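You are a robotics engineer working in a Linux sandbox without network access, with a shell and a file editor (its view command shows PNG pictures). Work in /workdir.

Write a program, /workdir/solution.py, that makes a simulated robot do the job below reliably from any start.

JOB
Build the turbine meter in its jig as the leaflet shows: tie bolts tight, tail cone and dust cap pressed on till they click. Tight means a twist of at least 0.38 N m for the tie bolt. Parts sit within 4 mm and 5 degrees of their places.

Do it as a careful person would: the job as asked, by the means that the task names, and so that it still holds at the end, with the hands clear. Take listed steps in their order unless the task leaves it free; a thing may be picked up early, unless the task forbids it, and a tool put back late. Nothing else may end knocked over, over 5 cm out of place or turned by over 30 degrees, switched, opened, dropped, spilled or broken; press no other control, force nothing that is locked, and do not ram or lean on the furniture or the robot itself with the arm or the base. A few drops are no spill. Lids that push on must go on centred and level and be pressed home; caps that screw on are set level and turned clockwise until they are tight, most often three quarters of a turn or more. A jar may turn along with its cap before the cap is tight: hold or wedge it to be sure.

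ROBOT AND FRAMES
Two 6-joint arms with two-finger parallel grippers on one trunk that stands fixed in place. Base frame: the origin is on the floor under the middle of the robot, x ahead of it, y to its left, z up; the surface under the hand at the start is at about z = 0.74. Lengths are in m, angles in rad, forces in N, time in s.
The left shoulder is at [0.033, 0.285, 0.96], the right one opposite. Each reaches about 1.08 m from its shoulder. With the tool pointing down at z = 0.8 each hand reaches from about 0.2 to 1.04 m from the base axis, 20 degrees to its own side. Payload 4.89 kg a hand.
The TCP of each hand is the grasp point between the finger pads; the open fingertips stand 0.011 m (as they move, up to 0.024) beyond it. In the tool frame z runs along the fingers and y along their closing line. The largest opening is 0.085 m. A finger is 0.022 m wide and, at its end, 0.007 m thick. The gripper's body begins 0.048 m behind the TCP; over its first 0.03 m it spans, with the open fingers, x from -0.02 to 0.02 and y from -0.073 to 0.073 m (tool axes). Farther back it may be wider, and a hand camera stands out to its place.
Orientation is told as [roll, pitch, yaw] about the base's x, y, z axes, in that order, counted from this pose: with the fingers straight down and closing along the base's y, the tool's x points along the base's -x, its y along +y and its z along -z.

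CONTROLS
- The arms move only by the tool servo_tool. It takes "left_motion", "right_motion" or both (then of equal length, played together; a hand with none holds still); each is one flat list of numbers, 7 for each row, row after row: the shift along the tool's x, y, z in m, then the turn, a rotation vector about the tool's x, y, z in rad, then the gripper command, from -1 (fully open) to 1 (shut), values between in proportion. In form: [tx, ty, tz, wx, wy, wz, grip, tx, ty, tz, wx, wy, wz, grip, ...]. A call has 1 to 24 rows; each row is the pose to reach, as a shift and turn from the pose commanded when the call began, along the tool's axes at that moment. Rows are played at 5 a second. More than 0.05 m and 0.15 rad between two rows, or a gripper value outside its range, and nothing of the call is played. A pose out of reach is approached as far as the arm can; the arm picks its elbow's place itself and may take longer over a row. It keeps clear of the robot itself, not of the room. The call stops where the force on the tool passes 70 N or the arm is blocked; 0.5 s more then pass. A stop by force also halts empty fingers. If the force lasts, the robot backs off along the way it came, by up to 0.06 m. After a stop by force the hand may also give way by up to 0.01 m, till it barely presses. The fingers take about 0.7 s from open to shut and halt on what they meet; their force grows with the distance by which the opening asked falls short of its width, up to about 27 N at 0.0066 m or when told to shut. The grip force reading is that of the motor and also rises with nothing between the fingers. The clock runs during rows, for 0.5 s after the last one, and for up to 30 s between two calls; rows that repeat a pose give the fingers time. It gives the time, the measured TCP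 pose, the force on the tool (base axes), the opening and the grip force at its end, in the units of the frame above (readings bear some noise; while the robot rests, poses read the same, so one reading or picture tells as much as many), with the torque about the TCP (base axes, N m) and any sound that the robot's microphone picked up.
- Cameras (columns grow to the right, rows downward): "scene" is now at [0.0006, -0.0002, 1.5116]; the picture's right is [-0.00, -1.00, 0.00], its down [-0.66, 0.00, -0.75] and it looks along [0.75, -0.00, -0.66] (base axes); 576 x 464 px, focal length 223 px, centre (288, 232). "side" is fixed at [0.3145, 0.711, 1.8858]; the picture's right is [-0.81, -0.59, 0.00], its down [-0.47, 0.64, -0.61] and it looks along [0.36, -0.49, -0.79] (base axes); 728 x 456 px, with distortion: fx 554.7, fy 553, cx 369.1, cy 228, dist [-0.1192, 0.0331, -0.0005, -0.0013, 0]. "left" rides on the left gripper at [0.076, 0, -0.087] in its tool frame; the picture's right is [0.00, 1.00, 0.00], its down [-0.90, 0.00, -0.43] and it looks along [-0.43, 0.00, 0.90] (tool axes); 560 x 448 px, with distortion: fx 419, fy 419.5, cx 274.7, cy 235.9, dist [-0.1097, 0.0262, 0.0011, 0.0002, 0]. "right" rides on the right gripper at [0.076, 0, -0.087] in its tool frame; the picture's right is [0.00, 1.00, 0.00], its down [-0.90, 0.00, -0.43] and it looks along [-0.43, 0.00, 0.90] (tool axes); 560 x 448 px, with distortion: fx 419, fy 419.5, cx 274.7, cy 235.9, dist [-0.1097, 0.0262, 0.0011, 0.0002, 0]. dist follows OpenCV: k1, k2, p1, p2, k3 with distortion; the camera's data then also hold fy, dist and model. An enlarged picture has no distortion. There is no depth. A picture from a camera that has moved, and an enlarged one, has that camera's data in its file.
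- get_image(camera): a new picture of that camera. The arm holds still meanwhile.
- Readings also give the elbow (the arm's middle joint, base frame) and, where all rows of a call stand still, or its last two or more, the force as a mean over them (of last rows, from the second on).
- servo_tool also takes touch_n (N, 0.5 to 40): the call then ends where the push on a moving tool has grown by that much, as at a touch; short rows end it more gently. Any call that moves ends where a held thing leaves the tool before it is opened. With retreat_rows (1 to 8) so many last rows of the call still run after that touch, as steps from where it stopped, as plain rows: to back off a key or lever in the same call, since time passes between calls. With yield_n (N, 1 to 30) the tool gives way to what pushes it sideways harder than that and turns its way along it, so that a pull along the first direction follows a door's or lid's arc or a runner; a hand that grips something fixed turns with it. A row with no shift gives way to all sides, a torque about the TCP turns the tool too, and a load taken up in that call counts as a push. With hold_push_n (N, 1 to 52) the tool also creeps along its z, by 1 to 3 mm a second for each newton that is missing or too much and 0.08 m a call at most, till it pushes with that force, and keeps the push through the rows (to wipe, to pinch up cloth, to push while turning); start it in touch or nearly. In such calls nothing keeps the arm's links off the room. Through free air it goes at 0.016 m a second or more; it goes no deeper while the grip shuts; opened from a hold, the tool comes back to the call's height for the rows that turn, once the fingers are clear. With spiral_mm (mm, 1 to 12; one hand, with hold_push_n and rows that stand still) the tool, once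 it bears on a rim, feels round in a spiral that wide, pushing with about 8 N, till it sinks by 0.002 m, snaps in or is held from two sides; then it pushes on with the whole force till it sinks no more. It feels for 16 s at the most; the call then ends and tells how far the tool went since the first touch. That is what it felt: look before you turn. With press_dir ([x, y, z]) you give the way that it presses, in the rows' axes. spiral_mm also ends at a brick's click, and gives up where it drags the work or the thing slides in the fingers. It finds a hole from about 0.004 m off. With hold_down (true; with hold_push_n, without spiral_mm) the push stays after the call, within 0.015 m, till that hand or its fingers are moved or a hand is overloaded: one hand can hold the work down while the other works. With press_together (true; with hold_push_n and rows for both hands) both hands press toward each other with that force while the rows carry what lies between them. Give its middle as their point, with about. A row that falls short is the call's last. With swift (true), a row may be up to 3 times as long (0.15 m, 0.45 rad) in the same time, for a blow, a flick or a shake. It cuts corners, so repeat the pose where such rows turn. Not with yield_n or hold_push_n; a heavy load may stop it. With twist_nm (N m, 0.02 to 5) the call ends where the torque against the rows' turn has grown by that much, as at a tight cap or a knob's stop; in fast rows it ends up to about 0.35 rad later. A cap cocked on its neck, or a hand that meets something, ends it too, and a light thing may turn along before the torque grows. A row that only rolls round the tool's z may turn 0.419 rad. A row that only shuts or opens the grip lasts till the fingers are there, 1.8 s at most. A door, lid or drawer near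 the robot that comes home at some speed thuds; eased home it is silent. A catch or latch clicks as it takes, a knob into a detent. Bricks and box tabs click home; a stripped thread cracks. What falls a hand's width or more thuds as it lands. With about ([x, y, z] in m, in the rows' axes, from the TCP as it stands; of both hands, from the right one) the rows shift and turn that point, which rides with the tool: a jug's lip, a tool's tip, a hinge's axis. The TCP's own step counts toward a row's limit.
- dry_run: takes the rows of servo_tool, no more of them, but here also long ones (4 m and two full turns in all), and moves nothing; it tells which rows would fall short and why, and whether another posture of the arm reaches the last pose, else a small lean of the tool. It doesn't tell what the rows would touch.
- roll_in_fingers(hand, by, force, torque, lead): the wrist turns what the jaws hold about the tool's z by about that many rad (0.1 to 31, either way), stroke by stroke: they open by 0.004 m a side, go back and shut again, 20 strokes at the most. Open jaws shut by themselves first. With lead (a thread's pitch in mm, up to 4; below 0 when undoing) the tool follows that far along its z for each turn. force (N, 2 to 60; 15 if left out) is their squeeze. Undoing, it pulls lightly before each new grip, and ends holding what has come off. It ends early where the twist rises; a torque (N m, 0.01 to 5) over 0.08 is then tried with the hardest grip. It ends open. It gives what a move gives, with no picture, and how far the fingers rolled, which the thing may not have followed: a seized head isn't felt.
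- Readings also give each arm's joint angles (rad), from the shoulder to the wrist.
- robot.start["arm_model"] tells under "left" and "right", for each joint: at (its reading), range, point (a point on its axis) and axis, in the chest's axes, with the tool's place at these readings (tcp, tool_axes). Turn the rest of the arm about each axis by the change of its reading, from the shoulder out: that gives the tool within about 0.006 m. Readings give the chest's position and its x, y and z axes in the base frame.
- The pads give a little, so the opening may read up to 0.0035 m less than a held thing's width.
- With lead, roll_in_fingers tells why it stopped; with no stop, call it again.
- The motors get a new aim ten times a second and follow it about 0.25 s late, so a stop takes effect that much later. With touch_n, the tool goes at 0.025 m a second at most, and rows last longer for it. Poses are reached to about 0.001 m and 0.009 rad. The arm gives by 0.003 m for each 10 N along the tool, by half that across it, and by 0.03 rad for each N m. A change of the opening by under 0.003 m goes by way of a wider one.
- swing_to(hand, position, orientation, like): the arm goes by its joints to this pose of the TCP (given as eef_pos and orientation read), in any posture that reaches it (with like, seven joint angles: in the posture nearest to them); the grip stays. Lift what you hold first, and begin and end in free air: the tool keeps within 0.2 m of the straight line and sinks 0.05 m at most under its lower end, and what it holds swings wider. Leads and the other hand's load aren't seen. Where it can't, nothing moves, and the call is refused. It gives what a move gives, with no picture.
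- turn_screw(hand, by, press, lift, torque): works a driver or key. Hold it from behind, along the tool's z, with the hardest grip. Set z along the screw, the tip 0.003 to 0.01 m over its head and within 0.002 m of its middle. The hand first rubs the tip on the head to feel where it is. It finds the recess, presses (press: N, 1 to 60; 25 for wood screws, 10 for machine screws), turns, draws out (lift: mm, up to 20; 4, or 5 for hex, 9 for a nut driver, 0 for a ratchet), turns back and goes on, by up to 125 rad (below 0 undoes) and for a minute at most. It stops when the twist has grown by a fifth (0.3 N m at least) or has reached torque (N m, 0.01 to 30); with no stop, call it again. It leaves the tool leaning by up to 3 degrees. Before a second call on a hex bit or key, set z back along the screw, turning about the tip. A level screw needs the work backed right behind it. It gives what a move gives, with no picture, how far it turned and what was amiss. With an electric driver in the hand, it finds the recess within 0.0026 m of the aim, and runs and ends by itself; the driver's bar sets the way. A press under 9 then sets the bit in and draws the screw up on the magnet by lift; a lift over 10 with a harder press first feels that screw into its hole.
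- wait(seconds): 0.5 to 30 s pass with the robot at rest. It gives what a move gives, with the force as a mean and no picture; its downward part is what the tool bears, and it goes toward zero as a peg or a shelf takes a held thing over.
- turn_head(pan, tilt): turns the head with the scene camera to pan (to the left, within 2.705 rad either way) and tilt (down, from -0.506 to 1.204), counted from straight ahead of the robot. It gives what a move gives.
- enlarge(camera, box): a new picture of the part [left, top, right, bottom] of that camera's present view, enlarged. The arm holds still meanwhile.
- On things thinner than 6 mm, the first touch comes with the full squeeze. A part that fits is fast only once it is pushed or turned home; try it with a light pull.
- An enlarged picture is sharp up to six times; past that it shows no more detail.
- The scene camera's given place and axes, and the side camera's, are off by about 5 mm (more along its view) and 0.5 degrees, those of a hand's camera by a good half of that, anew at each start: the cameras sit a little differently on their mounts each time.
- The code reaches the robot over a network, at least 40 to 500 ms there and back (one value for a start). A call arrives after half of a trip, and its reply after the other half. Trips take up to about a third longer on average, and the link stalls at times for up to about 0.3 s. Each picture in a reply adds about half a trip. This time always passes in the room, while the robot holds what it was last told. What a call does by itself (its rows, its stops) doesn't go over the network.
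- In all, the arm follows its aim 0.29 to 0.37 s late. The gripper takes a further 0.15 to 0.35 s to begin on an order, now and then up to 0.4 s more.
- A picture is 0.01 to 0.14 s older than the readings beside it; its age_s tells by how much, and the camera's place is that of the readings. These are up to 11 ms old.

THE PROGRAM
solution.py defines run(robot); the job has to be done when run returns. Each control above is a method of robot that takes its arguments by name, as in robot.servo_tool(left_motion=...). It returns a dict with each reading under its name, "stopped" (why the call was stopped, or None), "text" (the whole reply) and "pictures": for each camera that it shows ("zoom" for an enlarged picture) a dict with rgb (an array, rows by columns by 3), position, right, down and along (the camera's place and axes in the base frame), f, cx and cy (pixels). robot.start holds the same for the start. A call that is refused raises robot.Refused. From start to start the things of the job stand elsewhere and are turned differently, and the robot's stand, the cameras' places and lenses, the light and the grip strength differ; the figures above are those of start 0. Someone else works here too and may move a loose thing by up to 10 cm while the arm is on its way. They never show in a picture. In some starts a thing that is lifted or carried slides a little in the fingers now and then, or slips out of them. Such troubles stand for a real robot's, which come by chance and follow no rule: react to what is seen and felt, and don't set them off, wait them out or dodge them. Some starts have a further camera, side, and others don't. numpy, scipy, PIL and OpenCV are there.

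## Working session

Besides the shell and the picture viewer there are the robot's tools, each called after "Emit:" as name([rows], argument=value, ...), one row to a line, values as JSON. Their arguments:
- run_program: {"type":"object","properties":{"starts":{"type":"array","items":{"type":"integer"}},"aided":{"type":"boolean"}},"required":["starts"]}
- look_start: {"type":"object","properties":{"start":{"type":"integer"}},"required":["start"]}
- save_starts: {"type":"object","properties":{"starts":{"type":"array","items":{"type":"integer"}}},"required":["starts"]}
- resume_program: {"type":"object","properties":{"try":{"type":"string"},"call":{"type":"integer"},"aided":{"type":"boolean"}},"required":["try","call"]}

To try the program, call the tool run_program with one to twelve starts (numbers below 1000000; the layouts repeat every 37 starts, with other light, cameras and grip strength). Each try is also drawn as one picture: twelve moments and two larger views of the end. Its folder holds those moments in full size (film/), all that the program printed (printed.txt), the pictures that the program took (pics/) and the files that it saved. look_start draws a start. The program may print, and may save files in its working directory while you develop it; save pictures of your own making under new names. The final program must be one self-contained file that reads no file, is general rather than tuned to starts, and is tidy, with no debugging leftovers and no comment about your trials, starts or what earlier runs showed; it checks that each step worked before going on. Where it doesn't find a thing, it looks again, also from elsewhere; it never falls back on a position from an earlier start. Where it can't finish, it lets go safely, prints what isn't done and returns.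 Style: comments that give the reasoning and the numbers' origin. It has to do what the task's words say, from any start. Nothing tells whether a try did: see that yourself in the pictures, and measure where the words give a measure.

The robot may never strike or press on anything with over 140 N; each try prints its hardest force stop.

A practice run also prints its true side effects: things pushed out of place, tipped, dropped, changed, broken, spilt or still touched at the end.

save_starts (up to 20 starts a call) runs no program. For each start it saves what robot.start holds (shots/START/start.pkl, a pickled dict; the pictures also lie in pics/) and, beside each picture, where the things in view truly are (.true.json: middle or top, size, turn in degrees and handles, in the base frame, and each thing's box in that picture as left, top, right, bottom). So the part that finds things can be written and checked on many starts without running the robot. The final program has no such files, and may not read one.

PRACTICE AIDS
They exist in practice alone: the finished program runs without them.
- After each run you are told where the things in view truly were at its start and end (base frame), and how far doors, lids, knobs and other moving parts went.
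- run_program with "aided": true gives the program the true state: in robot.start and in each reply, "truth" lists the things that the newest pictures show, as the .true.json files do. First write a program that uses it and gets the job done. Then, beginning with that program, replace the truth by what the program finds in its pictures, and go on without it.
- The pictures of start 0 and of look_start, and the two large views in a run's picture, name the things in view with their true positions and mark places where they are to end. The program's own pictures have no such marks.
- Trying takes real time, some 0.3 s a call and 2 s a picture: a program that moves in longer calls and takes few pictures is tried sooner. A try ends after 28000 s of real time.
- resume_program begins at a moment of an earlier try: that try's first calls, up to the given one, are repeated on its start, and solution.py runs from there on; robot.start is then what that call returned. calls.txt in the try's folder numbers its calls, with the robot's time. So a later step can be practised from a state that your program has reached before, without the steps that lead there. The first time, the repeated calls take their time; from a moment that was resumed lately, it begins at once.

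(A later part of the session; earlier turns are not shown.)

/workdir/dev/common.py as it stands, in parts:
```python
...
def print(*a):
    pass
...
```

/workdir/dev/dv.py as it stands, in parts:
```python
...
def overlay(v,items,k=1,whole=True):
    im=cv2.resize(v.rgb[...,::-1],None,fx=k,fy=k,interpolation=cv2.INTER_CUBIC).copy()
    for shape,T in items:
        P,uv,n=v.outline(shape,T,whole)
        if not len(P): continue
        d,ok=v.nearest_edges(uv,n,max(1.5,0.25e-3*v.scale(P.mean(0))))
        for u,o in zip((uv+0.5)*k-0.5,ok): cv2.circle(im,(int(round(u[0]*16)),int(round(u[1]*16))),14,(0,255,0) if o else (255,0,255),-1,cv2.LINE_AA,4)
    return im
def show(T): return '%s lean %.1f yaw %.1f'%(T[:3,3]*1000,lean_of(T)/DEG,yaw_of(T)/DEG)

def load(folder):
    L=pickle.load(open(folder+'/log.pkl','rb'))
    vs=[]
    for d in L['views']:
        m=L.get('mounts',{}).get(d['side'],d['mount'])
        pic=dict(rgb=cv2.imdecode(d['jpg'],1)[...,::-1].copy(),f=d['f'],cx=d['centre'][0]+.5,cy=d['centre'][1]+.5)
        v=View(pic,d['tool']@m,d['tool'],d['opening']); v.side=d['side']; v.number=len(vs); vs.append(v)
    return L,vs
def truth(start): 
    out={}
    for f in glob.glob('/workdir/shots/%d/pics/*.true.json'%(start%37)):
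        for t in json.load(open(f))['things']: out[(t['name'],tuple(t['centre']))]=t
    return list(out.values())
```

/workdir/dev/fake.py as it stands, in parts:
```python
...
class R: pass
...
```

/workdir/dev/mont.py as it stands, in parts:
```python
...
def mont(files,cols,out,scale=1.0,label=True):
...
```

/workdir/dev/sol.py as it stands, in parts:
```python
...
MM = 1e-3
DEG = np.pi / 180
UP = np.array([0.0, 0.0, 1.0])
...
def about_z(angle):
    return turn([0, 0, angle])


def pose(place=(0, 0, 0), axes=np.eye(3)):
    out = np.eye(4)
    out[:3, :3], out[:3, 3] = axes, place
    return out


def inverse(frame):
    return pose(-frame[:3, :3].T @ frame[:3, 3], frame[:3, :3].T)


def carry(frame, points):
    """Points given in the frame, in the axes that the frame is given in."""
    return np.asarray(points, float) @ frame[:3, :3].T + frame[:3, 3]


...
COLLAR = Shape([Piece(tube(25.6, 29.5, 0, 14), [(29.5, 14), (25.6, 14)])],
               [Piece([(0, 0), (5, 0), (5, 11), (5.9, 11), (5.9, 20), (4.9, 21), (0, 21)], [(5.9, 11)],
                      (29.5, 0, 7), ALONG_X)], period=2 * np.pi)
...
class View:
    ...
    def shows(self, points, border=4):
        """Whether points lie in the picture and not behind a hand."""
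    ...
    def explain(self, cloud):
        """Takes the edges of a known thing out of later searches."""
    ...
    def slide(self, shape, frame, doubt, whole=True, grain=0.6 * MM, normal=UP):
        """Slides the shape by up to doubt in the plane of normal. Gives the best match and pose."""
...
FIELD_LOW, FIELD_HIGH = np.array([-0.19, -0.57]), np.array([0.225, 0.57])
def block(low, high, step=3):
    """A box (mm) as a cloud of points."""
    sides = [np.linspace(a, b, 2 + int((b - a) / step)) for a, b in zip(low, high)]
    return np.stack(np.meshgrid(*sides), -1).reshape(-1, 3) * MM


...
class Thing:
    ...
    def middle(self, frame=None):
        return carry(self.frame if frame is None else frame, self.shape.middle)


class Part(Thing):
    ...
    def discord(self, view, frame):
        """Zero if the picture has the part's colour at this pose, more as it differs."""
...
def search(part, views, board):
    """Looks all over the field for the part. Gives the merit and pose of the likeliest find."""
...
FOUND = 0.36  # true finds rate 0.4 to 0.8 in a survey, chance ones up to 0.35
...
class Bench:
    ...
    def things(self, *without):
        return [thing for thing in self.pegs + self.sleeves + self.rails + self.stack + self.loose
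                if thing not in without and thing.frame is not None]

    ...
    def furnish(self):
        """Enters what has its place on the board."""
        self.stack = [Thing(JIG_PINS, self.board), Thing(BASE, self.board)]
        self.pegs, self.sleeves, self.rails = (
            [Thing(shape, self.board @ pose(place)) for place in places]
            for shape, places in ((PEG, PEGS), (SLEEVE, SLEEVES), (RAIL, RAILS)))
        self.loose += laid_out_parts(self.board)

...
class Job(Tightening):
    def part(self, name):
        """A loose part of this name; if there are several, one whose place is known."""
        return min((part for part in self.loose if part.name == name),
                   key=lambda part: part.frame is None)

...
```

```bash
cd /workdir; ls dev; cat dev/dv.py; cat dev/jig1.py; cat dev/fake.py; cat dev/fake5.py; cat dev/fake6.py; cat dev/lay.py
```

```text
blob.py
build.sh
cal1.py
cal2.py
cap1.py
cap2.py
cap3.py
col.py
col2.py
common.py
dv.py
ev.py
fake.py
fake2.py
fake3.py
fake4.py
fake5.py
fake6.py
fix0.pkl
g1.py
geo.py
geo2.py
geo3.py
hand.py
heard.py
jig1.py
k1.py
lay.py
layout0.pkl
layout1.pkl
layout10.pkl
layout11.pkl
layout2.pkl
layout3.pkl
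layout4.pkl
layout5.pkl
layout6.pkl
layout7.pkl
layout8.pkl
layout9.pkl
lib0.py
log.py
mk9.py
mont.py
mv.py
orth.py
q1.py
r1.py
r2.py
r3.py
r4.py
reg.py
s1.py
slips.py
sol.py
src_015
src_016
src_017
src_v1
stick.py
t1.py
t2.py
t3.py
t4.py
t5.py
t6.py
t7.py
t8.py
tip1.py
tip2.py
u1.py
u2.py
u3.py
u4.py
u5.py
u6.py
u7.py
u8.py
u9.py
v0.py
import sys,pickle,time,glob,json,os; sys.path.insert(0,'/workdir/dev')
import sol; from sol import *
from mont import mont
np.set_printoptions(suppress=True,precision=2,linewidth=170)
def overlay(v,items,k=1,whole=True):
    im=cv2.resize(v.rgb[...,::-1],None,fx=k,fy=k,interpolation=cv2.INTER_CUBIC).copy()
    for shape,T in items:
        P,uv,n=v.outline(shape,T,whole)
        if not len(P): continue
        d,ok=v.nearest_edges(uv,n,max(1.5,0.25e-3*v.scale(P.mean(0))))
        for u,o in zip((uv+0.5)*k-0.5,ok): cv2.circle(im,(int(round(u[0]*16)),int(round(u[1]*16))),14,(0,255,0) if o else (255,0,255),-1,cv2.LINE_AA,4)
    return im
def show(T): return '%s lean %.1f yaw %.1f'%(T[:3,3]*1000,lean_of(T)/DEG,yaw_of(T)/DEG)

def load(folder):
    L=pickle.load(open(folder+'/log.pkl','rb'))
    vs=[]
    for d in L['views']:
        m=L.get('mounts',{}).get(d['side'],d['mount'])
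        pic=dict(rgb=cv2.imdecode(d['jpg'],1)[...,::-1].copy(),f=d['f'],cx=d['centre'][0]+.5,cy=d['centre'][1]+.5)
        v=View(pic,d['tool']@m,d['tool'],d['opening']); v.side=d['side']; v.number=len(vs); vs.append(v)
    return L,vs
def truth(start): 
    out={}
    for f in glob.glob('/workdir/shots/%d/pics/*.true.json'%(start%37)):
        for t in json.load(open(f))['things']: out[(t['name'],tuple(t['centre']))]=t
    return list(out.values())
from dv import *
for f in sorted(glob.glob('/workdir/runs/018_start*'))+sorted(glob.glob('/workdir/runs/017_start*')):
    L=pickle.load(open(f+'/log.pkl','rb')); d=L['views'][0]
    pic=dict(rgb=cv2.imdecode(d['jpg'],1)[...,::-1].copy(),f=d['f'],cx=d['centre'][0]+.5,cy=d['centre'][1]+.5)
    v=View(pic,d['tool']@CAMERA_MOUNT,d['tool'],d['opening'])
    j=json.load(open(f+'/pics/000_scene.json')); j['rgb']=cv2.imread(f+'/pics/000_scene.png')[...,::-1].copy()
    B=find_board(View(j))
    frame=v.slide(BASE,B,0.04,grain=1*MM)[1]; m0,fr=best_yaw(v,BASE,frame,18*DEG)
    m1,f1=refine([v],BASE,fr,STANDING); m2,f2=refine([v],BASE,fr,(0.02,0.02,0.01,0.02,0.02,0.5)); m3,f3=refine([v],BASE,fr)
    # a false place
    fl=[]
    for dx,dy in ((0.06,0.05),(-0.06,-0.06),(0.0,0.1)):
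        fr=v.slide(BASE,shifted(B,[dx,dy,0]),0.02,grain=1*MM)[1]; fl.append(refine([v],BASE,best_yaw(v,BASE,fr,18*DEG)[1])[0])
    print(f[-11:],'board err',(B-L['board'])[:3,3]*1000,'slide %.2f standing %.2f half %.2f free %.2f'%(m0,m1,m2,m3),show(f3),np.array(fl),flush=True)
"""Offline: plan all steps from the true layout, to check the planner."""
from dv import *
import sol
sol.note=lambda *a,**k:None
class R: pass
def job_for(s):
    r=R(); r.start=pickle.load(open('/workdir/shots/%d/start.pkl'%s,'rb')); j=Job(r)
    j.board=pickle.load(open('/workdir/runs/008_start%d/log.pkl'%s,'rb'))['board']
    j.workers=[a for a in j.arms if np.hypot(*(j.board[:3,3]-a.shoulder)[:2])<0.97]
    for p,T in zip(j.loose,pickle.load(open('/workdir/dev/layout%d.pkl'%s,'rb'))): p.frame=T
    j.furnish()
    return j
def tell(part,g):
    if g is None: return part.name[-5:]+' NONE'
    return '%s %s%.0f%s'%(part.name[-4:],g.arm.side[0],np.arcsin(-g.hold[2,0])/DEG,' narrow' if g.opening-part.width<0.01 else '')
if __name__=='__main__':
  for s in map(int,sys.argv[1:]):
    j=job_for(s); out=[]; t0=time.time()
    def deliver(part,seats,host,drop=0.0,slack=EXACT):
        goal=j.goal(part,seats,host,drop,slack); g=j.plan(part,goal)
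        out.append(tell(part,g)); part.frame=g.seat if g else seats[0]
    j.deliver=deliver; j.empty_hands=lambda p:None
    def pick(part,goal,stances=None):
        g=j.plan(part,goal,stances); out.append('top '+tell(part,g)); return g
    def screw_down(drive,key,bolt,mark,wanted):
        a,b=j.stroke(drive.arm,drive.hold,pose(carry(bolt.frame,UP*BOLT.height))); out.append('%.0f'%((a-b)/DEG)); return True
    j.pick=pick; j.screw_down=screw_down; j.put=lambda *a:None
    for what,step in j.steps()[2:]: step()
    print(s,'%.0fs'%(time.time()-t0),'|'.join(out),flush=True)
from fake import *
def moved(s,yaw,x,y):
    j=job_for(s); B=pose(about_z(yaw*DEG)@[x,y,0]+[0,0,0.748],about_z(yaw*DEG)); M=B@inverse(j.board)
    for t in j.things(): t.frame=M@t.frame
    j.board=B; j.workers=[a for a in j.arms if np.hypot(*(j.board[:3,3]-a.shoulder)[:2])<0.97]
    return j
def check(j):
    out=[]
    def deliver(part,seats,host,drop=0.0,slack=EXACT):
        goal=j.goal(part,seats,host,drop,slack); g=j.plan(part,goal)
        if g is None: out.append(tell(part,g))
        part.frame=g.seat if g else seats[0]
    j.deliver=deliver; j.empty_hands=lambda p:None
    def pick(part,goal,stances=None):
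        g=j.plan(part,goal,stances); out.append('top '+tell(part,g))
        if g is None: raise Stuck('top')
        return g
    def screw_down(drive,key,bolt,mark,wanted):
        a,b=j.stroke(drive.arm,drive.hold,pose(carry(bolt.frame,UP*BOLT.height))); out.append('%.0f'%((a-b)/DEG)); return True
    j.pick=pick; j.screw_down=screw_down; j.put=lambda *a:None
    for what,step in j.steps()[2:]:
        try: step()
        except Stuck as e: out.append(str(e))
    return out
if __name__=='__main__':
  for yaw in map(int,sys.argv[1:]):
    for x in (0.785,0.835):
      for y in (-0.145,-0.045,0.055):
        j=moved(3 if yaw<0 else 0,yaw,x,y); print(yaw,x,y,[a.side[0] for a in j.workers],'|'.join(check(j)),flush=True)
from fake5 import *
def check(j):
    out=[]; st={}
    def pick(part,goal,stances=None):
        g=j.plan(part,goal,stances)
        if g is None: out.append(tell(part,g)); raise Awkward('none')
        if part.shape is KEY: out.append(tell(part,g))
        return g
    def put(g,part,goal): part.frame=g.seat; j.arms[0].clicks+=1
    def screw_down(drive,key,bolt,mark,wanted):
        a,b=j.stroke(drive.arm,drive.hold,pose(carry(bolt.frame,UP*BOLT.height))); out.append('%.0f'%((a-b)/DEG)); return True
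    j.pick=pick; j.screw_down=screw_down; j.put=put; j.empty_hands=lambda p:None
    sol.print=lambda *a:None
    for what,step in j.steps()[2:]:
        try: step()
        except Stuck as e: out.append(str(e))
    return out
for x in map(float,sys.argv[1:]):
      for y in (-0.145,-0.045,0.055):
        j=moved(0,45,x,y); print(x,y,[a.side[0] for a in j.workers],'|'.join(check(j)),flush=True)
from dv import *
NAMES={'outlet flange':FLANGE,'inlet spool':SPOOL,'dust cap':CAP,'rotor':ROTOR,'clear housing':HOUSING,'shaft carrier':CARRIER,'pick-up collar':COLLAR,'flow straightener':STRAIGHTENER,'ball bearing':BEARING,'tail cone':CONE}
def board_of(s):
    if s==3: return pose((0.594,-0.516,0.748),about_z(-45*DEG))
    g=[t['centre'] for t in truth(s) if 'gasket' in t['name']]
    return pose((max(c[0] for c in g)-0.002,min(c[1] for c in g)-0.118,0.748))
if __name__=='__main__':
    from collections import defaultdict
    D=defaultdict(list); gaps=[]; fx=[]
    fixed=np.vstack([carry(pose(p),s.cloud) for s,P in ((PEG,PEGS),(SLEEVE,SLEEVES),(RAIL,RAILS)) for p in P]+[carry(KEY_PLACE,KEY.cloud),BASE.cloud]+[carry(pose(p),GASKET.cloud) for p in PEGS])
    for s in range(24):
        B=board_of(s); T=[t for t in truth(s) if t['name'] in NAMES]
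        print(s,B[:2,3],len(T),[(t['name'],t['tilt']) for t in T if t['tilt']>25],end=' ')
        C=[carry(inverse(B),t['centre']) for t in T]
        for t,c in zip(T,C):
            D[t['name']].append(c); r=NAMES[t['name']].radius
            fx.append((round((np.hypot(*(fixed-c)[:,:2].T).min()-r)*1000),t['name'][-7:],s))
            gaps.append((round(min(np.hypot(*(c-d)[:2])-r-NAMES[u['name']].radius for u,d in zip(T,C) if u is not t)*1000),t['name'][-7:],s))
        print()
    for k,v in D.items(): print(k,len(v),np.min(v,0)[:2]*1000,np.max(v,0)[:2]*1000)
    print(sorted(fx)[:25]); print(sorted(gaps)[:20])
    print({t['name'] for s in range(24) for t in truth(s)})
```

```bash
cd /workdir; cp -r src dev/src_018; ls runs | tail -15; tail -30 runs/018_start19/notes.txt | cut -c1-220; grep -n "survey\|jig\|calib" runs/018_start19/notes.txt | cut -c1-200 | head -40
```

```text
017_start7
017_start8
017_start9
018_start12
018_start13
018_start14
018_start15
018_start16
018_start17
018_start18
018_start19
018_start20
018_start21
018_start22
018_start23
  683 examine bearing 0.31 (885.3 305.4 755.0 l80.7 y60) (879.7 303.3 751.9 l0.0 y0) #98
  683 examine2 bearing #99
  698 examine bearing 0.25 (890.5 302.1 755.0 l84.3 y79) (885.3 305.4 755.0 l80.7 y60) #100
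  698 examine2 bearing #101
  711 examine bearing 0.30 (892.5 302.5 753.5 l89.5 y76) (885.3 305.4 755.0 l80.7 y60) #102
  711 examine2 bearing #103
  723 examine bearing 0.21 (901.0 255.0 780.7 l87.9 y48) (893.7 264.0 751.9 l0.0 y0) #104
  723 examine2 bearing #105
  742 survey bearing 0.30 (648.6 186.0 747.9 l0.0 y0)
  760 examine bearing 0.43 (663.9 -257.3 773.8 l88.0 y-94) (670.7 -238.4 751.9 l0.0 y0) #114
  760 examine2 bearing #115
  774 examine bearing 0.27 (673.7 -239.7 767.2 l88.3 y-151) (663.9 -257.3 773.8 l88.0 y-94) #116
  774 examine2 bearing #117
  786 examine bearing 0.34 (658.6 -272.4 787.5 l87.0 y82) (663.9 -257.3 773.8 l88.0 y-94) #118
  786 examine2 bearing #119
  804 examine bearing 0.39 (885.9 306.1 756.3 l77.1 y49) (881.6 303.2 751.9 l0.0 y0) #120
  804 examine2 bearing #121
  819 examine bearing 0.32 (891.5 304.4 755.8 l85.6 y73) (885.9 306.1 756.3 l77.1 y49) #122
  819 examine2 bearing #123
  833 examine bearing 0.31 (884.4 306.5 758.3 l80.0 y65) (885.9 306.1 756.3 l77.1 y49) #124
  833 examine2 bearing #125
  852 examine bearing 0.42 (655.2 -394.6 744.3 l86.2 y-101) (664.6 -393.0 751.9 l0.0 y0) #126
  852 examine2 bearing #127
  865 examine bearing 0.35 (657.7 -394.2 759.0 l78.9 y90) (655.2 -394.6 744.3 l86.2 y-101) #128
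  865 examine2 bearing #129
  878 examine bearing 0.12 (662.7 -396.6 742.0 l85.9 y-90) (655.2 -394.6 744.3 l86.2 y-101) #130
  878 examine2 bearing #131
  889 examine bearing 0.24 (774.7 -428.2 740.5 l15.2 y153) (761.7 -418.8 751.9 l0.0 y0) #132
  889 examine2 bearing #133
  889 FAILED the bearing can't be found , in action |     note("STEP", what); step() |                         ~~~~^^ |   File "solution.py", line 2220, in stack_up |     self.fit(part, self.board @ pose((*place, height 
1:    0 STEP find the jig
2:    9 jig 0.52
3:   49 calibrated [0.82 0.76 0.78 0.79 0.86 0.81 0.76 0.78] (785.0 -44.9 747.9 l0.0 y0)
5:   62 survey outlet flange 0.62 (888.1 264.9 747.9 l0.0 y-54)
6:   62 survey inlet spool 0.63 (715.9 386.2 739.9 l0.0 y0)
7:   62 survey dust cap 0.75 (917.6 -63.3 747.9 l0.0 y0)
8:   62 survey rotor 0.65 (752.6 -186.6 747.9 l0.0 y0)
9:   62 survey clear housing 0.61 (691.8 -268.8 747.9 l0.0 y0)
10:   62 survey shaft carrier 0.52 (740.4 291.9 747.9 l0.0 y0)
11:   62 survey pick-up collar 0.16 (999.9 -8.1 747.9 l15.7 y72)
12:   62 survey flow straightener 0.48 (906.3 99.7 747.9 l0.0 y0)
13:   62 survey bearing 0.51 (726.2 222.1 747.9 l0.0 y0)
14:   62 survey bearing 0.32 (831.3 -217.8 747.9 l0.0 y0)
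15:   62 survey tail cone 0.73 (830.0 -218.5 747.9 l0.0 y0)
80:  340 survey pick-up collar 0.14 (994.5 -120.1 743.5 l7.0 y66)
81:  340 survey bearing 0.26 (648.2 185.6 747.9 l0.0 y0)
102:  514 survey pick-up collar 0.49 (753.4 -465.4 739.9 l0.0 y-138)
103:  514 survey bearing 0.25 (648.8 185.6 747.9 l0.0 y0)
116:  629 survey bearing 0.28 (648.2 187.1 747.9 l0.0 y0)
129:  742 survey bearing 0.30 (648.6 186.0 747.9 l0.0 y0)
```

```bash
cd /workdir; cat dev/s1.py; cat dev/reg.py; cat dev/ev.py; cat dev/mont.py; cat dev/mv.py; ls runs | awk -F_ '{print $1}' | uniq -c | tail -8; du -sh runs
```

```text
from dv import *
TN={'bearing':'ball bearing'}
for s in map(int,sys.argv[1:]):
    L,vs=load('/workdir/runs/008_start%d'%s); B=L['board']; t0=time.time()
    wide=[i for i,v in enumerate(vs) if v.f<500]
    tiles=[vs[i+k] for i in wide for k in (1,2,3,4)]
    known=[carry(B,c) for c in fittings()]+[carry(B,GASKET.cloud+p) for p in PEGS]+[carry(B,BOLT.cloud+p) for p in SLEEVES]
    for v in tiles:
        for c in known: v.explain(c)
    out=[]
    for p in loose_parts():
        r=search(p,tiles,B); m,p.frame,v=r[0]
        tr=[t for t in truth(s) if t['name']==TN.get(p.name,p.name)]
        e=min([(np.linalg.norm(np.array(t['centre'][:2])-p.middle()[:2])*1000,t['tilt']) for t in tr] or [(-1,-1)])
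        out.append('%s %.2f/%.2f e%.0f'%(p.name.split()[-1][:4],m,r[1][0] if len(r)>1 else 0,e[0])+(' t%d/%d'%(lean_of(p.frame)/DEG,e[1]) if e[1]>0 or lean_of(p.frame)>0.01 else ''))
        for v in tiles: v.explain(p.cloud)
    print(s,'%.0fs'%(time.time()-t0),' | '.join(out),flush=True)
"""Regression: rerun recognise on logged examine events."""
from dv import *
import re
def cases(folder):
    L,vs=load(folder); ev=L['events']
    parts={p.name:p for p in scattered_parts()+laid_out_parts(np.eye(4))}
    for e in ev:
        if e['what']=='examine':
            g=re.findall(r'\(([-\d.]+) ([-\d.]+) ([-\d.]+) l([-\d.]+) y([-\d.]+)\)',e['line'])[1]; g=[float(x) for x in g]
            guess=e.get('guess')
            if guess is None:
                guess=pose(np.array(g[:3])/1000,about_z(g[4]*DEG))
                if g[3]>45: guess=pose(guess[:3,3]+[-0.04,0.01,-0.035])
            known=[]
            for s,f in e['screens']:
                sh=getattr(sol,s); P=[p for p in parts.values() if p.shape is sh]
                if P and apart(f,L['board'])>0.05:
                    t=Part(P[0].name,sh,P[0].tint,1,(0,1),1); t.frame=f
                else: t=Thing(sh,f)
                known.append(t)
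            yield e,parts[e['name']],[vs[e['view']],vs[e['view']+1]],guess,known,L['board']
POS={(0,34),(0,38),(2,22),(2,32),(5,20),(5,36),(5,52),(6,30),(6,39),(6,49),(6,58),(7,62),(9,28),(9,40),(9,53),(11,46)}
NEG={(5,18),(5,30),(5,48),(6,18),(6,20),(6,37),(7,46),(7,50),(7,66),(7,68),(9,18),(5,66)}
if __name__=='__main__':
    want=POS if sys.argv[1]=='pos' else NEG if sys.argv[1]=='neg' else eval(sys.argv[1])
    ims=[]
    for s in sorted({s for s,_ in want}):
        for e,part,views,guess,known,B in cases('/workdir/runs/016_start%d'%s):
            if (s,e['view']) in want:
                t0=time.time(); m,f=recognise(part,views,guess,0.02+part.shape.extent/3,known,B)
                print(s,e['view'],part.name,'%.2f'%m,show(f),'was',e['line'].split(part.name)[1][:5],'%.0fs'%(time.time()-t0),flush=True)
                ims.append(overlay(views[0],[(part.shape,f)]))
    mont(ims,min(6,len(ims)),'/workdir/pics/%s.png'%(sys.argv[2] if len(sys.argv)>2 else 'm'),0.55)
from dv import *
def events(folder,numbers,out='/workdir/pics/m.png',cols=3,scale=0.8):
    L,vs=load(folder); ims=[]
    for n in numbers:
        v=vs[n]; e=[e for e in L['events'] if e['view']==n]
        if e:
            e=e[-1]; v.camera=e.get('camera',v.camera); v.hands=e.get('hands',v.hands); v.screens=[Thing(getattr(sol,s),f) for s,f in e['screens']]
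            im=overlay(v,[(getattr(sol,e['shape']),e['fit'])]) if e['shape'] else v.rgb[...,::-1].copy(); cv2.putText(im,e['line'][:60],(2,14),0,.5,(0,255,255))
        else: im=v.rgb[...,::-1].copy()
        ims.append(im)
    mont(ims,min(cols,len(ims)),out,scale)
if __name__=='__main__': events('/workdir/runs/'+sys.argv[1],[int(x) for x in sys.argv[2:]])
import sys,cv2,numpy as np
def mont(files,cols,out,scale=1.0,label=True):
    ims=[cv2.imread(f) if isinstance(f,str) else f for f in files]
    h=max(i.shape[0] for i in ims); w=max(i.shape[1] for i in ims)
    rows=-(-len(ims)//cols)
    M=np.zeros((rows*h,cols*w,3),np.uint8)
    for k,i in enumerate(ims):
        i=i.copy()
        if label and isinstance(files[k],str): cv2.putText(i,'/'.join(files[k].split('/')[-3::2]),(4,16),0,0.5,(0,255,255),1)
        M[k//cols*h:k//cols*h+i.shape[0],k%cols*w:k%cols*w+i.shape[1]]=i
    if scale!=1: M=cv2.resize(M,None,fx=scale,fy=scale,interpolation=cv2.INTER_AREA)
    cv2.imwrite(out,M)
if __name__=='__main__':
    mont(sys.argv[4:],int(sys.argv[2]),sys.argv[1],float(sys.argv[3]))
import pickle, sys, numpy as np
np.set_printoptions(suppress=True, precision=2, linewidth=200)
L = pickle.load(open(f"/workdir/runs/{sys.argv[1]}/log.pkl", "rb"))
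a, b = float(sys.argv[2]), float(sys.argv[3])
B = np.linalg.inv(L["board"])
for m in L["moves"]:
    if a <= m["clock"] <= b:
        t = B @ m["tool"]
        extra = " | ".join(l.split("; the commanded")[0] for l in m["text"].split("\n") if l.strip() and not any(w in l for w in ("joints allow", "eef_pos", "orientation:", "elbow", "joint angles", "chest", "head pan", "clock", "grip_width", "grasp_force", "wrist_force", "_moment", "mean force")))
        print("%.1f %s %s F%s M%s o%.1f %s" % (m["clock"], m["side"][0], np.round(t[:3, 3] * 1000, 1), np.round(m["force"], 1), np.round(m["moment"], 2), m["opening"] * 1000, extra[:int(sys.argv[4]) if len(sys.argv) > 4 else 60]))
      3 011
      2 012
      1 013
      4 014
     10 015
     12 016
     12 017
     12 018
3.7G	runs
```

```bash
cd /workdir; cat > dev/s2.py <<'EOF'
"""Survey regression on logged first surveys."""
from dv import *
from fake import R
TN={'bearing':'ball bearing'}
def surveyed(folder):
    s=int(folder.split('start')[1]); L,vs=load(folder)
    if not any('survey' in l for l in L['lines']): return
    t1=float([l for l in L['lines'] if ' survey ' in l][0].split()[0]); t0=float([l for l in L['lines'] if 'calibrated' in l][0].split()[0])
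    tiles=[v for v,d in zip(vs,L['views']) if t0+1<d['clock']<=t1+1]
    r=R(); r.start=pickle.load(open('/workdir/shots/%d/start.pkl'%s,'rb')); j=Job(r); j.board=L['board']; j.furnish()
    return s,j,tiles
if __name__=='__main__':
  for folder in sys.argv[1:]:
    x=surveyed(folder)
    if x is None: continue
    s,j,tiles=x; t0=time.time()
    for t,v in itertools.product(j.things(),tiles): v.explain(t.cloud)
    out=[]
    for p in j.loose:
        if p.frame is None:
            m,f=search(p,tiles,j.board)
            tr=[t for t in truth(s) if t['name']==TN.get(p.name,p.name)]
            e=min([(np.linalg.norm(np.array(t['centre'][:2])-p.middle(f)[:2])*1000,t['tilt']) for t in tr] or [(-1,-1)])
            out.append('%s %.2f'%(p.name.split()[-1][:4],m)+(' E%.0f'%e[0] if e[0]>6 or e[0]<0 else '')+(' T%d'%e[1] if e[1]>25 else ''))
            if m>FOUND:
                p.frame=f
                for v in tiles: v.explain(p.cloud)
    print(s,len(tiles),'%.0fs'%(time.time()-t0),'|'.join(out),flush=True)
EOF
export OMP_NUM_THREADS=1 OPENBLAS_NUM_THREADS=1; cd dev; (python3 s2.py /workdir/runs/017_start* > /tmp/a.txt 2>&1 &); python3 s2.py /workdir/runs/018_start*; sleep 20; cat /tmp/a.txt
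```

```text
12 8 30s flan 0.60 E12|spoo 0.65|cap 0.76 E-1|roto 0.64|hous 0.55|carr 0.48|coll 0.54 E11|stra 0.39|bear 0.54|bear 0.52|cone 0.56
15 8 28s flan 0.54 E11|spoo 0.68|cap 0.74 E-1|roto 0.61|hous 0.59|carr 0.56|coll 0.60 E13|stra 0.47|bear 0.53|bear 0.46|cone 0.67
16 8 30s flan 0.65 E11|spoo 0.66|cap 0.76 E-1|roto 0.69|hous 0.58|carr 0.47|coll 0.59 E10|stra 0.37|bear 0.54|bear 0.54|cone 0.52
17 8 33s flan 0.57 E10|spoo 0.62|cap 0.74 E-1|roto 0.65|hous 0.58|carr 0.53|coll 0.61 E11|stra 0.46|bear 0.50|bear 0.40|cone 0.66
18 8 35s flan 0.59 E11|spoo 0.58|cap 0.79 E-1|roto 0.62|hous 0.59|carr 0.45|coll 0.61 E12|stra 0.51|bear 0.55|bear 0.53|cone 0.56
19 8 38s flan 0.62 E11|spoo 0.63|cap 0.75 E-1|roto 0.65|hous 0.61|carr 0.52|coll 0.16 E511|stra 0.48|bear 0.51|bear 0.32 E444 T90|cone 0.73
20 8 41s flan 0.45 E9|spoo 0.64|cap 0.73 E-1|roto 0.72|hous 0.58|carr 0.50|coll 0.54 E10|stra 0.48|bear 0.50|bear 0.47|cone 0.56
21 8 47s flan 0.61 E11|spoo 0.69|cap 0.72 E-1|roto 0.65|hous 0.56|carr 0.50|coll 0.61 E10|stra 0.45|bear 0.53|bear 0.50|cone 0.62
22 8 44s flan 0.59 E11|spoo 0.59|cap 0.68 E-1|roto 0.62|hous 0.58|carr 0.56|coll 0.59 E9|stra 0.49|bear 0.54|bear 0.50|cone 0.37 T90
0 8 31s flan 0.56 E11|spoo 0.67|cap 0.73 E-1|roto 0.55|hous 0.56|carr 0.49|coll 0.61 E10|stra 0.47|bear 0.53 T41|bear 0.49|cone 0.44
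1 8 29s flan 0.65 E10|spoo 0.67|cap 0.77 E-1|roto 0.67|hous 0.61|carr 0.50|coll 0.65 E10|stra 0.45|bear 0.53|bear 0.52|cone 0.79
10 8 29s flan 0.41 E11|spoo 0.65|cap 0.73 E-1|roto 0.64|hous 0.49|carr 0.54|coll 0.59 E10|stra 0.49|bear 0.53|bear 0.52|cone 0.64
11 8 31s flan 0.50 E12|spoo 0.62|cap 0.74 E-1|roto 0.62|hous 0.61|carr 0.52|coll 0.61 E11|stra 0.48|bear 0.57|bear 0.53|cone 0.60
2 8 34s flan 0.61 E10|spoo 0.68|cap 0.75 E-1|roto 0.65|hous 0.60|carr 0.48|coll 0.58 E9|stra 0.48|bear 0.45|bear 0.45|cone 0.65
3 8 39s flan 0.59 E12|spoo 0.66|cap 0.70 E-1|roto 0.67|hous 0.51|carr 0.52|coll 0.59 E9|stra 0.50|bear 0.51|bear 0.51|cone 0.65
4 8 36s flan 0.56 E11|spoo 0.64|cap 0.75 E-1|roto 0.72|hous 0.56|carr 0.53|coll 0.59 E10|stra 0.43|bear 0.55|bear 0.45|cone 0.78
5 8 45s flan 0.58 E11|spoo 0.65|cap 0.70 E-1|roto 0.68|hous 0.56|carr 0.48|coll 0.57 E11|stra 0.43|bear 0.55|bear 0.49|cone 0.52
6 8 43s flan 0.56 E12|spoo 0.64|cap 0.76 E-1|roto 0.58|hous 0.58|carr 0.46|coll 0.57 E10|stra 0.50|bear 0.52|bear 0.50|cone 0.76
```

```bash
cd /workdir/dev; export OMP_NUM_THREADS=1 OPENBLAS_NUM_THREADS=1; cat > /tmp/c.py <<'EOF'
from s2 import *
s,j,tiles=surveyed('/workdir/runs/018_start19')
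for t,v in itertools.product(j.things(),tiles): v.explain(t.cloud)
p=j.part('pick-up collar'); T=pose((0.7534,-0.4654,0.7399),about_z(-138*DEG))
print(carry(inverse(j.board),T[:3,3]))
spots = block((*FIELD_LOW / MM + 20, 0), (*FIELD_HIGH / MM - 20, 0), 65)[::2]
ims=[]
for v in tiles:
    if v.shows(T[:3,3][None])[0]:
        print(v.number,'true',v.slide(COLLAR,T,0.005,whole=False)[0],p.discord(v,T))
        ims.append(overlay(v,[(COLLAR,T)]))
        for sp in spots:
            if np.abs(carry(j.board,sp)-T[:3,3])[:2].max()<0.05:
              for z in (0,-0.008):
                m,f=v.slide(COLLAR,j.board@pose(sp+UP*z),0.035,whole=False); print(sp,z,v.shows(carry(j.board,sp)[None]),'%.2f %.2f'%(m,p.discord(v,f)),show(f))
mont(ims,len(ims),'/workdir/pics/m.png',1)
EOF
cp /tmp/c.py c_.py; python3 c_.py
```

```text
[-0.03 -0.42 -0.01]
10 true 0.6569057155299831 0.027676245708405316
[-0.04 -0.42  0.  ] 0 [ True] 0.45 0.13 [ 750.16 -459.58  747.88] lean 0.0 yaw 0.0
[-0.04 -0.42  0.  ] -0.008 [ True] 0.58 0.03 [ 752.99 -465.33  739.88] lean 0.0 yaw 0.0
[ 0.02 -0.42  0.  ] 0 [ True] 0.11 0.03 [ 798.39 -434.07  747.88] lean 0.0 yaw 0.0
[ 0.02 -0.42  0.  ] -0.008 [ True] 0.11 0.03 [ 799.8  -435.26  739.88] lean 0.0 yaw 0.0
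```

View /workdir/pics/m.png

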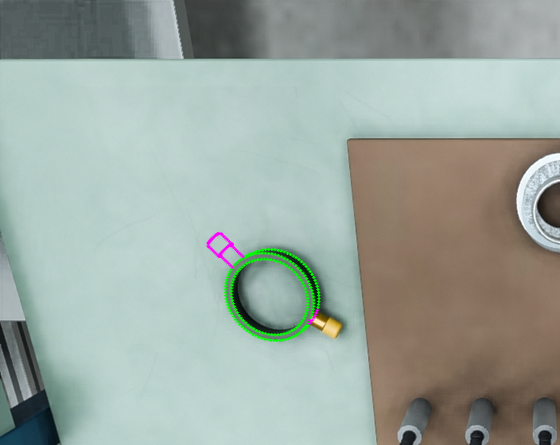

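```bash
cd /workdir; for s in 12 16 18 20 21 22; do echo == $s; awk '/STEP put the hex key back/,0' runs/018_start$s/notes.txt | cut -c1-170 | grep -v "^ *[0-9]* push\|hold2\|examine2" | head -22; done
```

```text
== 12
 2474 STEP put the hex key back
 2474 plan hex key right 20.80 [0.08 -0.18] (817.6 -269.6 829.4 l60.0 y-14) (893.8 -332.0 779.5 l30.0 y-90)
 2486 locate hex key 0.88 (836.2 -275.4 748.6 l0.0 y80) 0.00 #202
 2492 down [0.65 0.76 0.05] None
 2494 grip 7.70 [0.50 -0.70 -0.20] 23.90
 2505 rectify mark 0.93 [-0.37 0.35 0.00] #204
 2505 rectify mark 0.65 [0.15 0.46 -0.00] #203
 2505 hold hex key 0.71 [0.79 0.06 -0.82] [-0.46 -0.03 0.03] #203
 2511 aim [0.30 -0.11 0.57] None
 2517 check hex key 0.90 [0.87 -0.81 -0.06] 1.71 -0.15 #205
== 16
 2073 STEP put the hex key back
 2073 plan hex key right 20.80 [0.07 0.03] (816.5 -325.7 829.2 l60.0 y-0) (894.6 -381.7 779.3 l30.0 y-90)
 2078 locate hex key 0.80 (835.2 -325.4 748.4 l0.0 y85) 0.04 #180
 2078 plan hex key right 20.80 [0.07 -0.02] (816.8 -323.8 829.9 l60.0 y-5) (894.6 -381.7 779.3 l30.0 y-90)
 2080 locate hex key 0.90 (835.3 -325.2 748.5 l0.0 y89) 0.04 #181
 2086 down [-0.24 0.23 -0.31] None
 2088 grip 7.80 [0.20 1.20 0.40] 40.10
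 2095 rectify mark 0.75 [0.11 0.11 0.00] #183
 2095 rectify mark 0.66 [-0.84 -0.03 -0.00] #182
 2095 hold hex key 0.47 [0.40 0.75 0.91] [-0.59 -0.18 0.12] #182
 2101 aim [-0.40 0.04 0.70] None
 2107 check hex key 0.94 [-1.10 -0.03 -0.03] 1.54 -0.09 #184
== 18
 2450 STEP put the hex key back
 2450 plan hex key right 20.80 [0.07 0.05] (816.4 -326.4 829.4 l60.0 y1) (894.2 -381.8 779.4 l30.0 y-90)
 2456 locate hex key 0.83 (835.6 -325.4 748.6 l0.0 y94) 0.00 #189
 2463 down [0.20 -0.21 -0.22] None
 2465 grip 7.40 [-0.60 0.50 0.80] 29.60
 2473 rectify mark 0.93 [-0.36 1.29 0.00] #191
 2473 rectify mark 0.66 [-0.74 0.13 -0.00] #190
 2473 hold hex key 0.37 [-0.45 -1.31 -2.39] [0.44 1.60 -1.56] #190
 2478 rectify mark 0.90 [-0.33 1.30 0.00] #193
 2478 rectify mark 0.72 [-0.48 0.12 -0.00] #192
 2478 hold hex key 0.77 [0.52 0.33 -0.38] [-0.34 -0.08 0.11] #192
 2485 aim [0.17 0.27 0.42] None
 2492 check hex key 0.94 [-2.83 -0.33 0.01] 1.32 0.69 #194
== 20
 2774 STEP put the hex key back
 2774 plan hex key right 20.80 [0.08 -0.06] (866.7 -421.7 829.6 l60.0 y-14) (944.0 -482.0 779.6 l30.0 y-90)
 2780 locate hex key 0.95 (884.8 -425.8 748.8 l0.0 y74) 0.00 #201
 2787 down [-0.19 0.54 -0.61] None
 2789 grip 7.70 [0.90 1.90 0.10] 27.30
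 2797 rectify mark 0.81 [0.34 -0.20 0.00] #203
 2797 rectify mark 0.61 [-0.73 -0.07 -0.00] #202
 2797 hold hex key 0.33 [0.10 1.03 -0.72] [-1.04 1.00 0.30] #202
 2802 rectify mark 0.81 [0.26 -0.24 0.00] #205
 2802 rectify mark 0.64 [-0.57 0.32 -0.00] #204
 2802 hold hex key 0.22 [1.20 2.29 -1.26] [-1.20 1.59 1.63] #204
 2807 rectify mark 0.80 [0.40 -0.18 0.00] #207
 2807 rectify mark 0.69 [-0.31 0.18 -0.00] #206
 2807 hold hex key 0.58 [0.17 0.51 0.95] [-1.17 -0.33 0.04] #206
 2815 aim [0.35 0.17 -0.61] None
 2823 check hex key 0.95 [0.38 -1.05 0.00] 1.23 0.32 #208
== 21
 2739 STEP put the hex key back
 2739 plan hex key right 20.80 [0.09 -0.01] (866.4 -275.9 829.1 l60.0 y-0) (943.9 -331.9 779.1 l30.0 y-90)
 2750 locate hex key 0.96 (885.1 -275.4 748.3 l0.0 y92) 0.00 #239
 2757 down [-0.42 0.50 0.46] None
 2758 grip 7.60 [0.40 1.50 0.30] 44.50
 2770 rectify mark 0.81 [-0.29 0.04 0.00] #241
 2770 rectify mark 0.73 [0.05 0.04 -0.00] #240
 2770 hold hex key 0.44 [3.57 3.68 0.29] [-0.40 2.75 2.83] #240
 2773 rectify mark 0.85 [-0.31 0.15 0.00] #243
 2773 rectify mark 0.65 [-0.01 0.19 -0.00] #242
 2773 hold hex key 0.38 [0.06 -0.08 1.14] [0.91 1.13 0.18] #242
 2777 rectify mark 0.85 [-0.24 0.08 0.00] #245
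 2777 rectify mark 0.70 [0.08 -0.22 -0.00] #244
 2777 hold hex key 0.33 [-0.43 0.41 1.42] [1.62 -0.34 0.69] #244
 2781 rectify mark 0.85 [-0.25 0.10 0.00] #247
 2781 rectify mark 0.69 [0.00 -0.13 -0.00] #246
 2781 hold hex key 0.26 [-0.20 0.11 0.73] [1.05 1.62 -0.02] #246
 2781 TROUBLE the hex key sits badly in the fingers
 2819 examine hex key 0.83 (868.1 -28.0 750.4 l89.4 y179) (869.9 -110.4 747.7 l0.0 y0) #248
 2819 TROUBLE no grasp suits the hex key
 2819 FAILED the hex key lies where no hand can take it Traceback (most recent call last): |   File "solution.py", line 2413, in action |     note("STEP", what); step() |
== 22
 2370 STEP put the hex key back
 2370 plan hex key right 20.80 [0.07 -0.07] (817.3 -421.1 829.3 l60.0 y-16) (893.0 -482.3 779.4 l30.0 y-90)
 2376 locate hex key 0.83 (836.0 -426.0 748.5 l0.0 y75) 0.00 #205
 2384 down [-0.08 -0.04 0.55] None
 2385 grip 7.50 [0.20 -0.80 -0.30] 24.30
 2393 rectify mark 0.88 [-1.11 0.72 0.00] #207
 2393 rectify mark 0.71 [0.76 -0.22 -0.00] #206
 2393 hold hex key 0.34 [0.75 -0.23 -2.25] [-0.15 0.86 0.64] #206
 2398 rectify mark 0.92 [-1.17 0.69 0.00] #209
 2398 rectify mark 0.71 [0.82 -0.31 -0.00] #208
 2398 hold hex key 0.72 [0.33 -0.31 -1.55] [-0.37 -0.11 0.46] #208
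 2404 aim [0.15 0.44 -0.33] None
 2412 check hex key 0.93 [1.02 0.20 -0.02] 1.22 -0.06 #210
```

```bash
cd /workdir/dev; export OMP_NUM_THREADS=1 OPENBLAS_NUM_THREADS=1; python3 ev.py 018_start20 202 203 204 205 206 207; cp ../pics/m.png ../pics/m1.png;  python3 ev.py 018_start21 240 241 242 243 246 247
```

```text
(no output)
```

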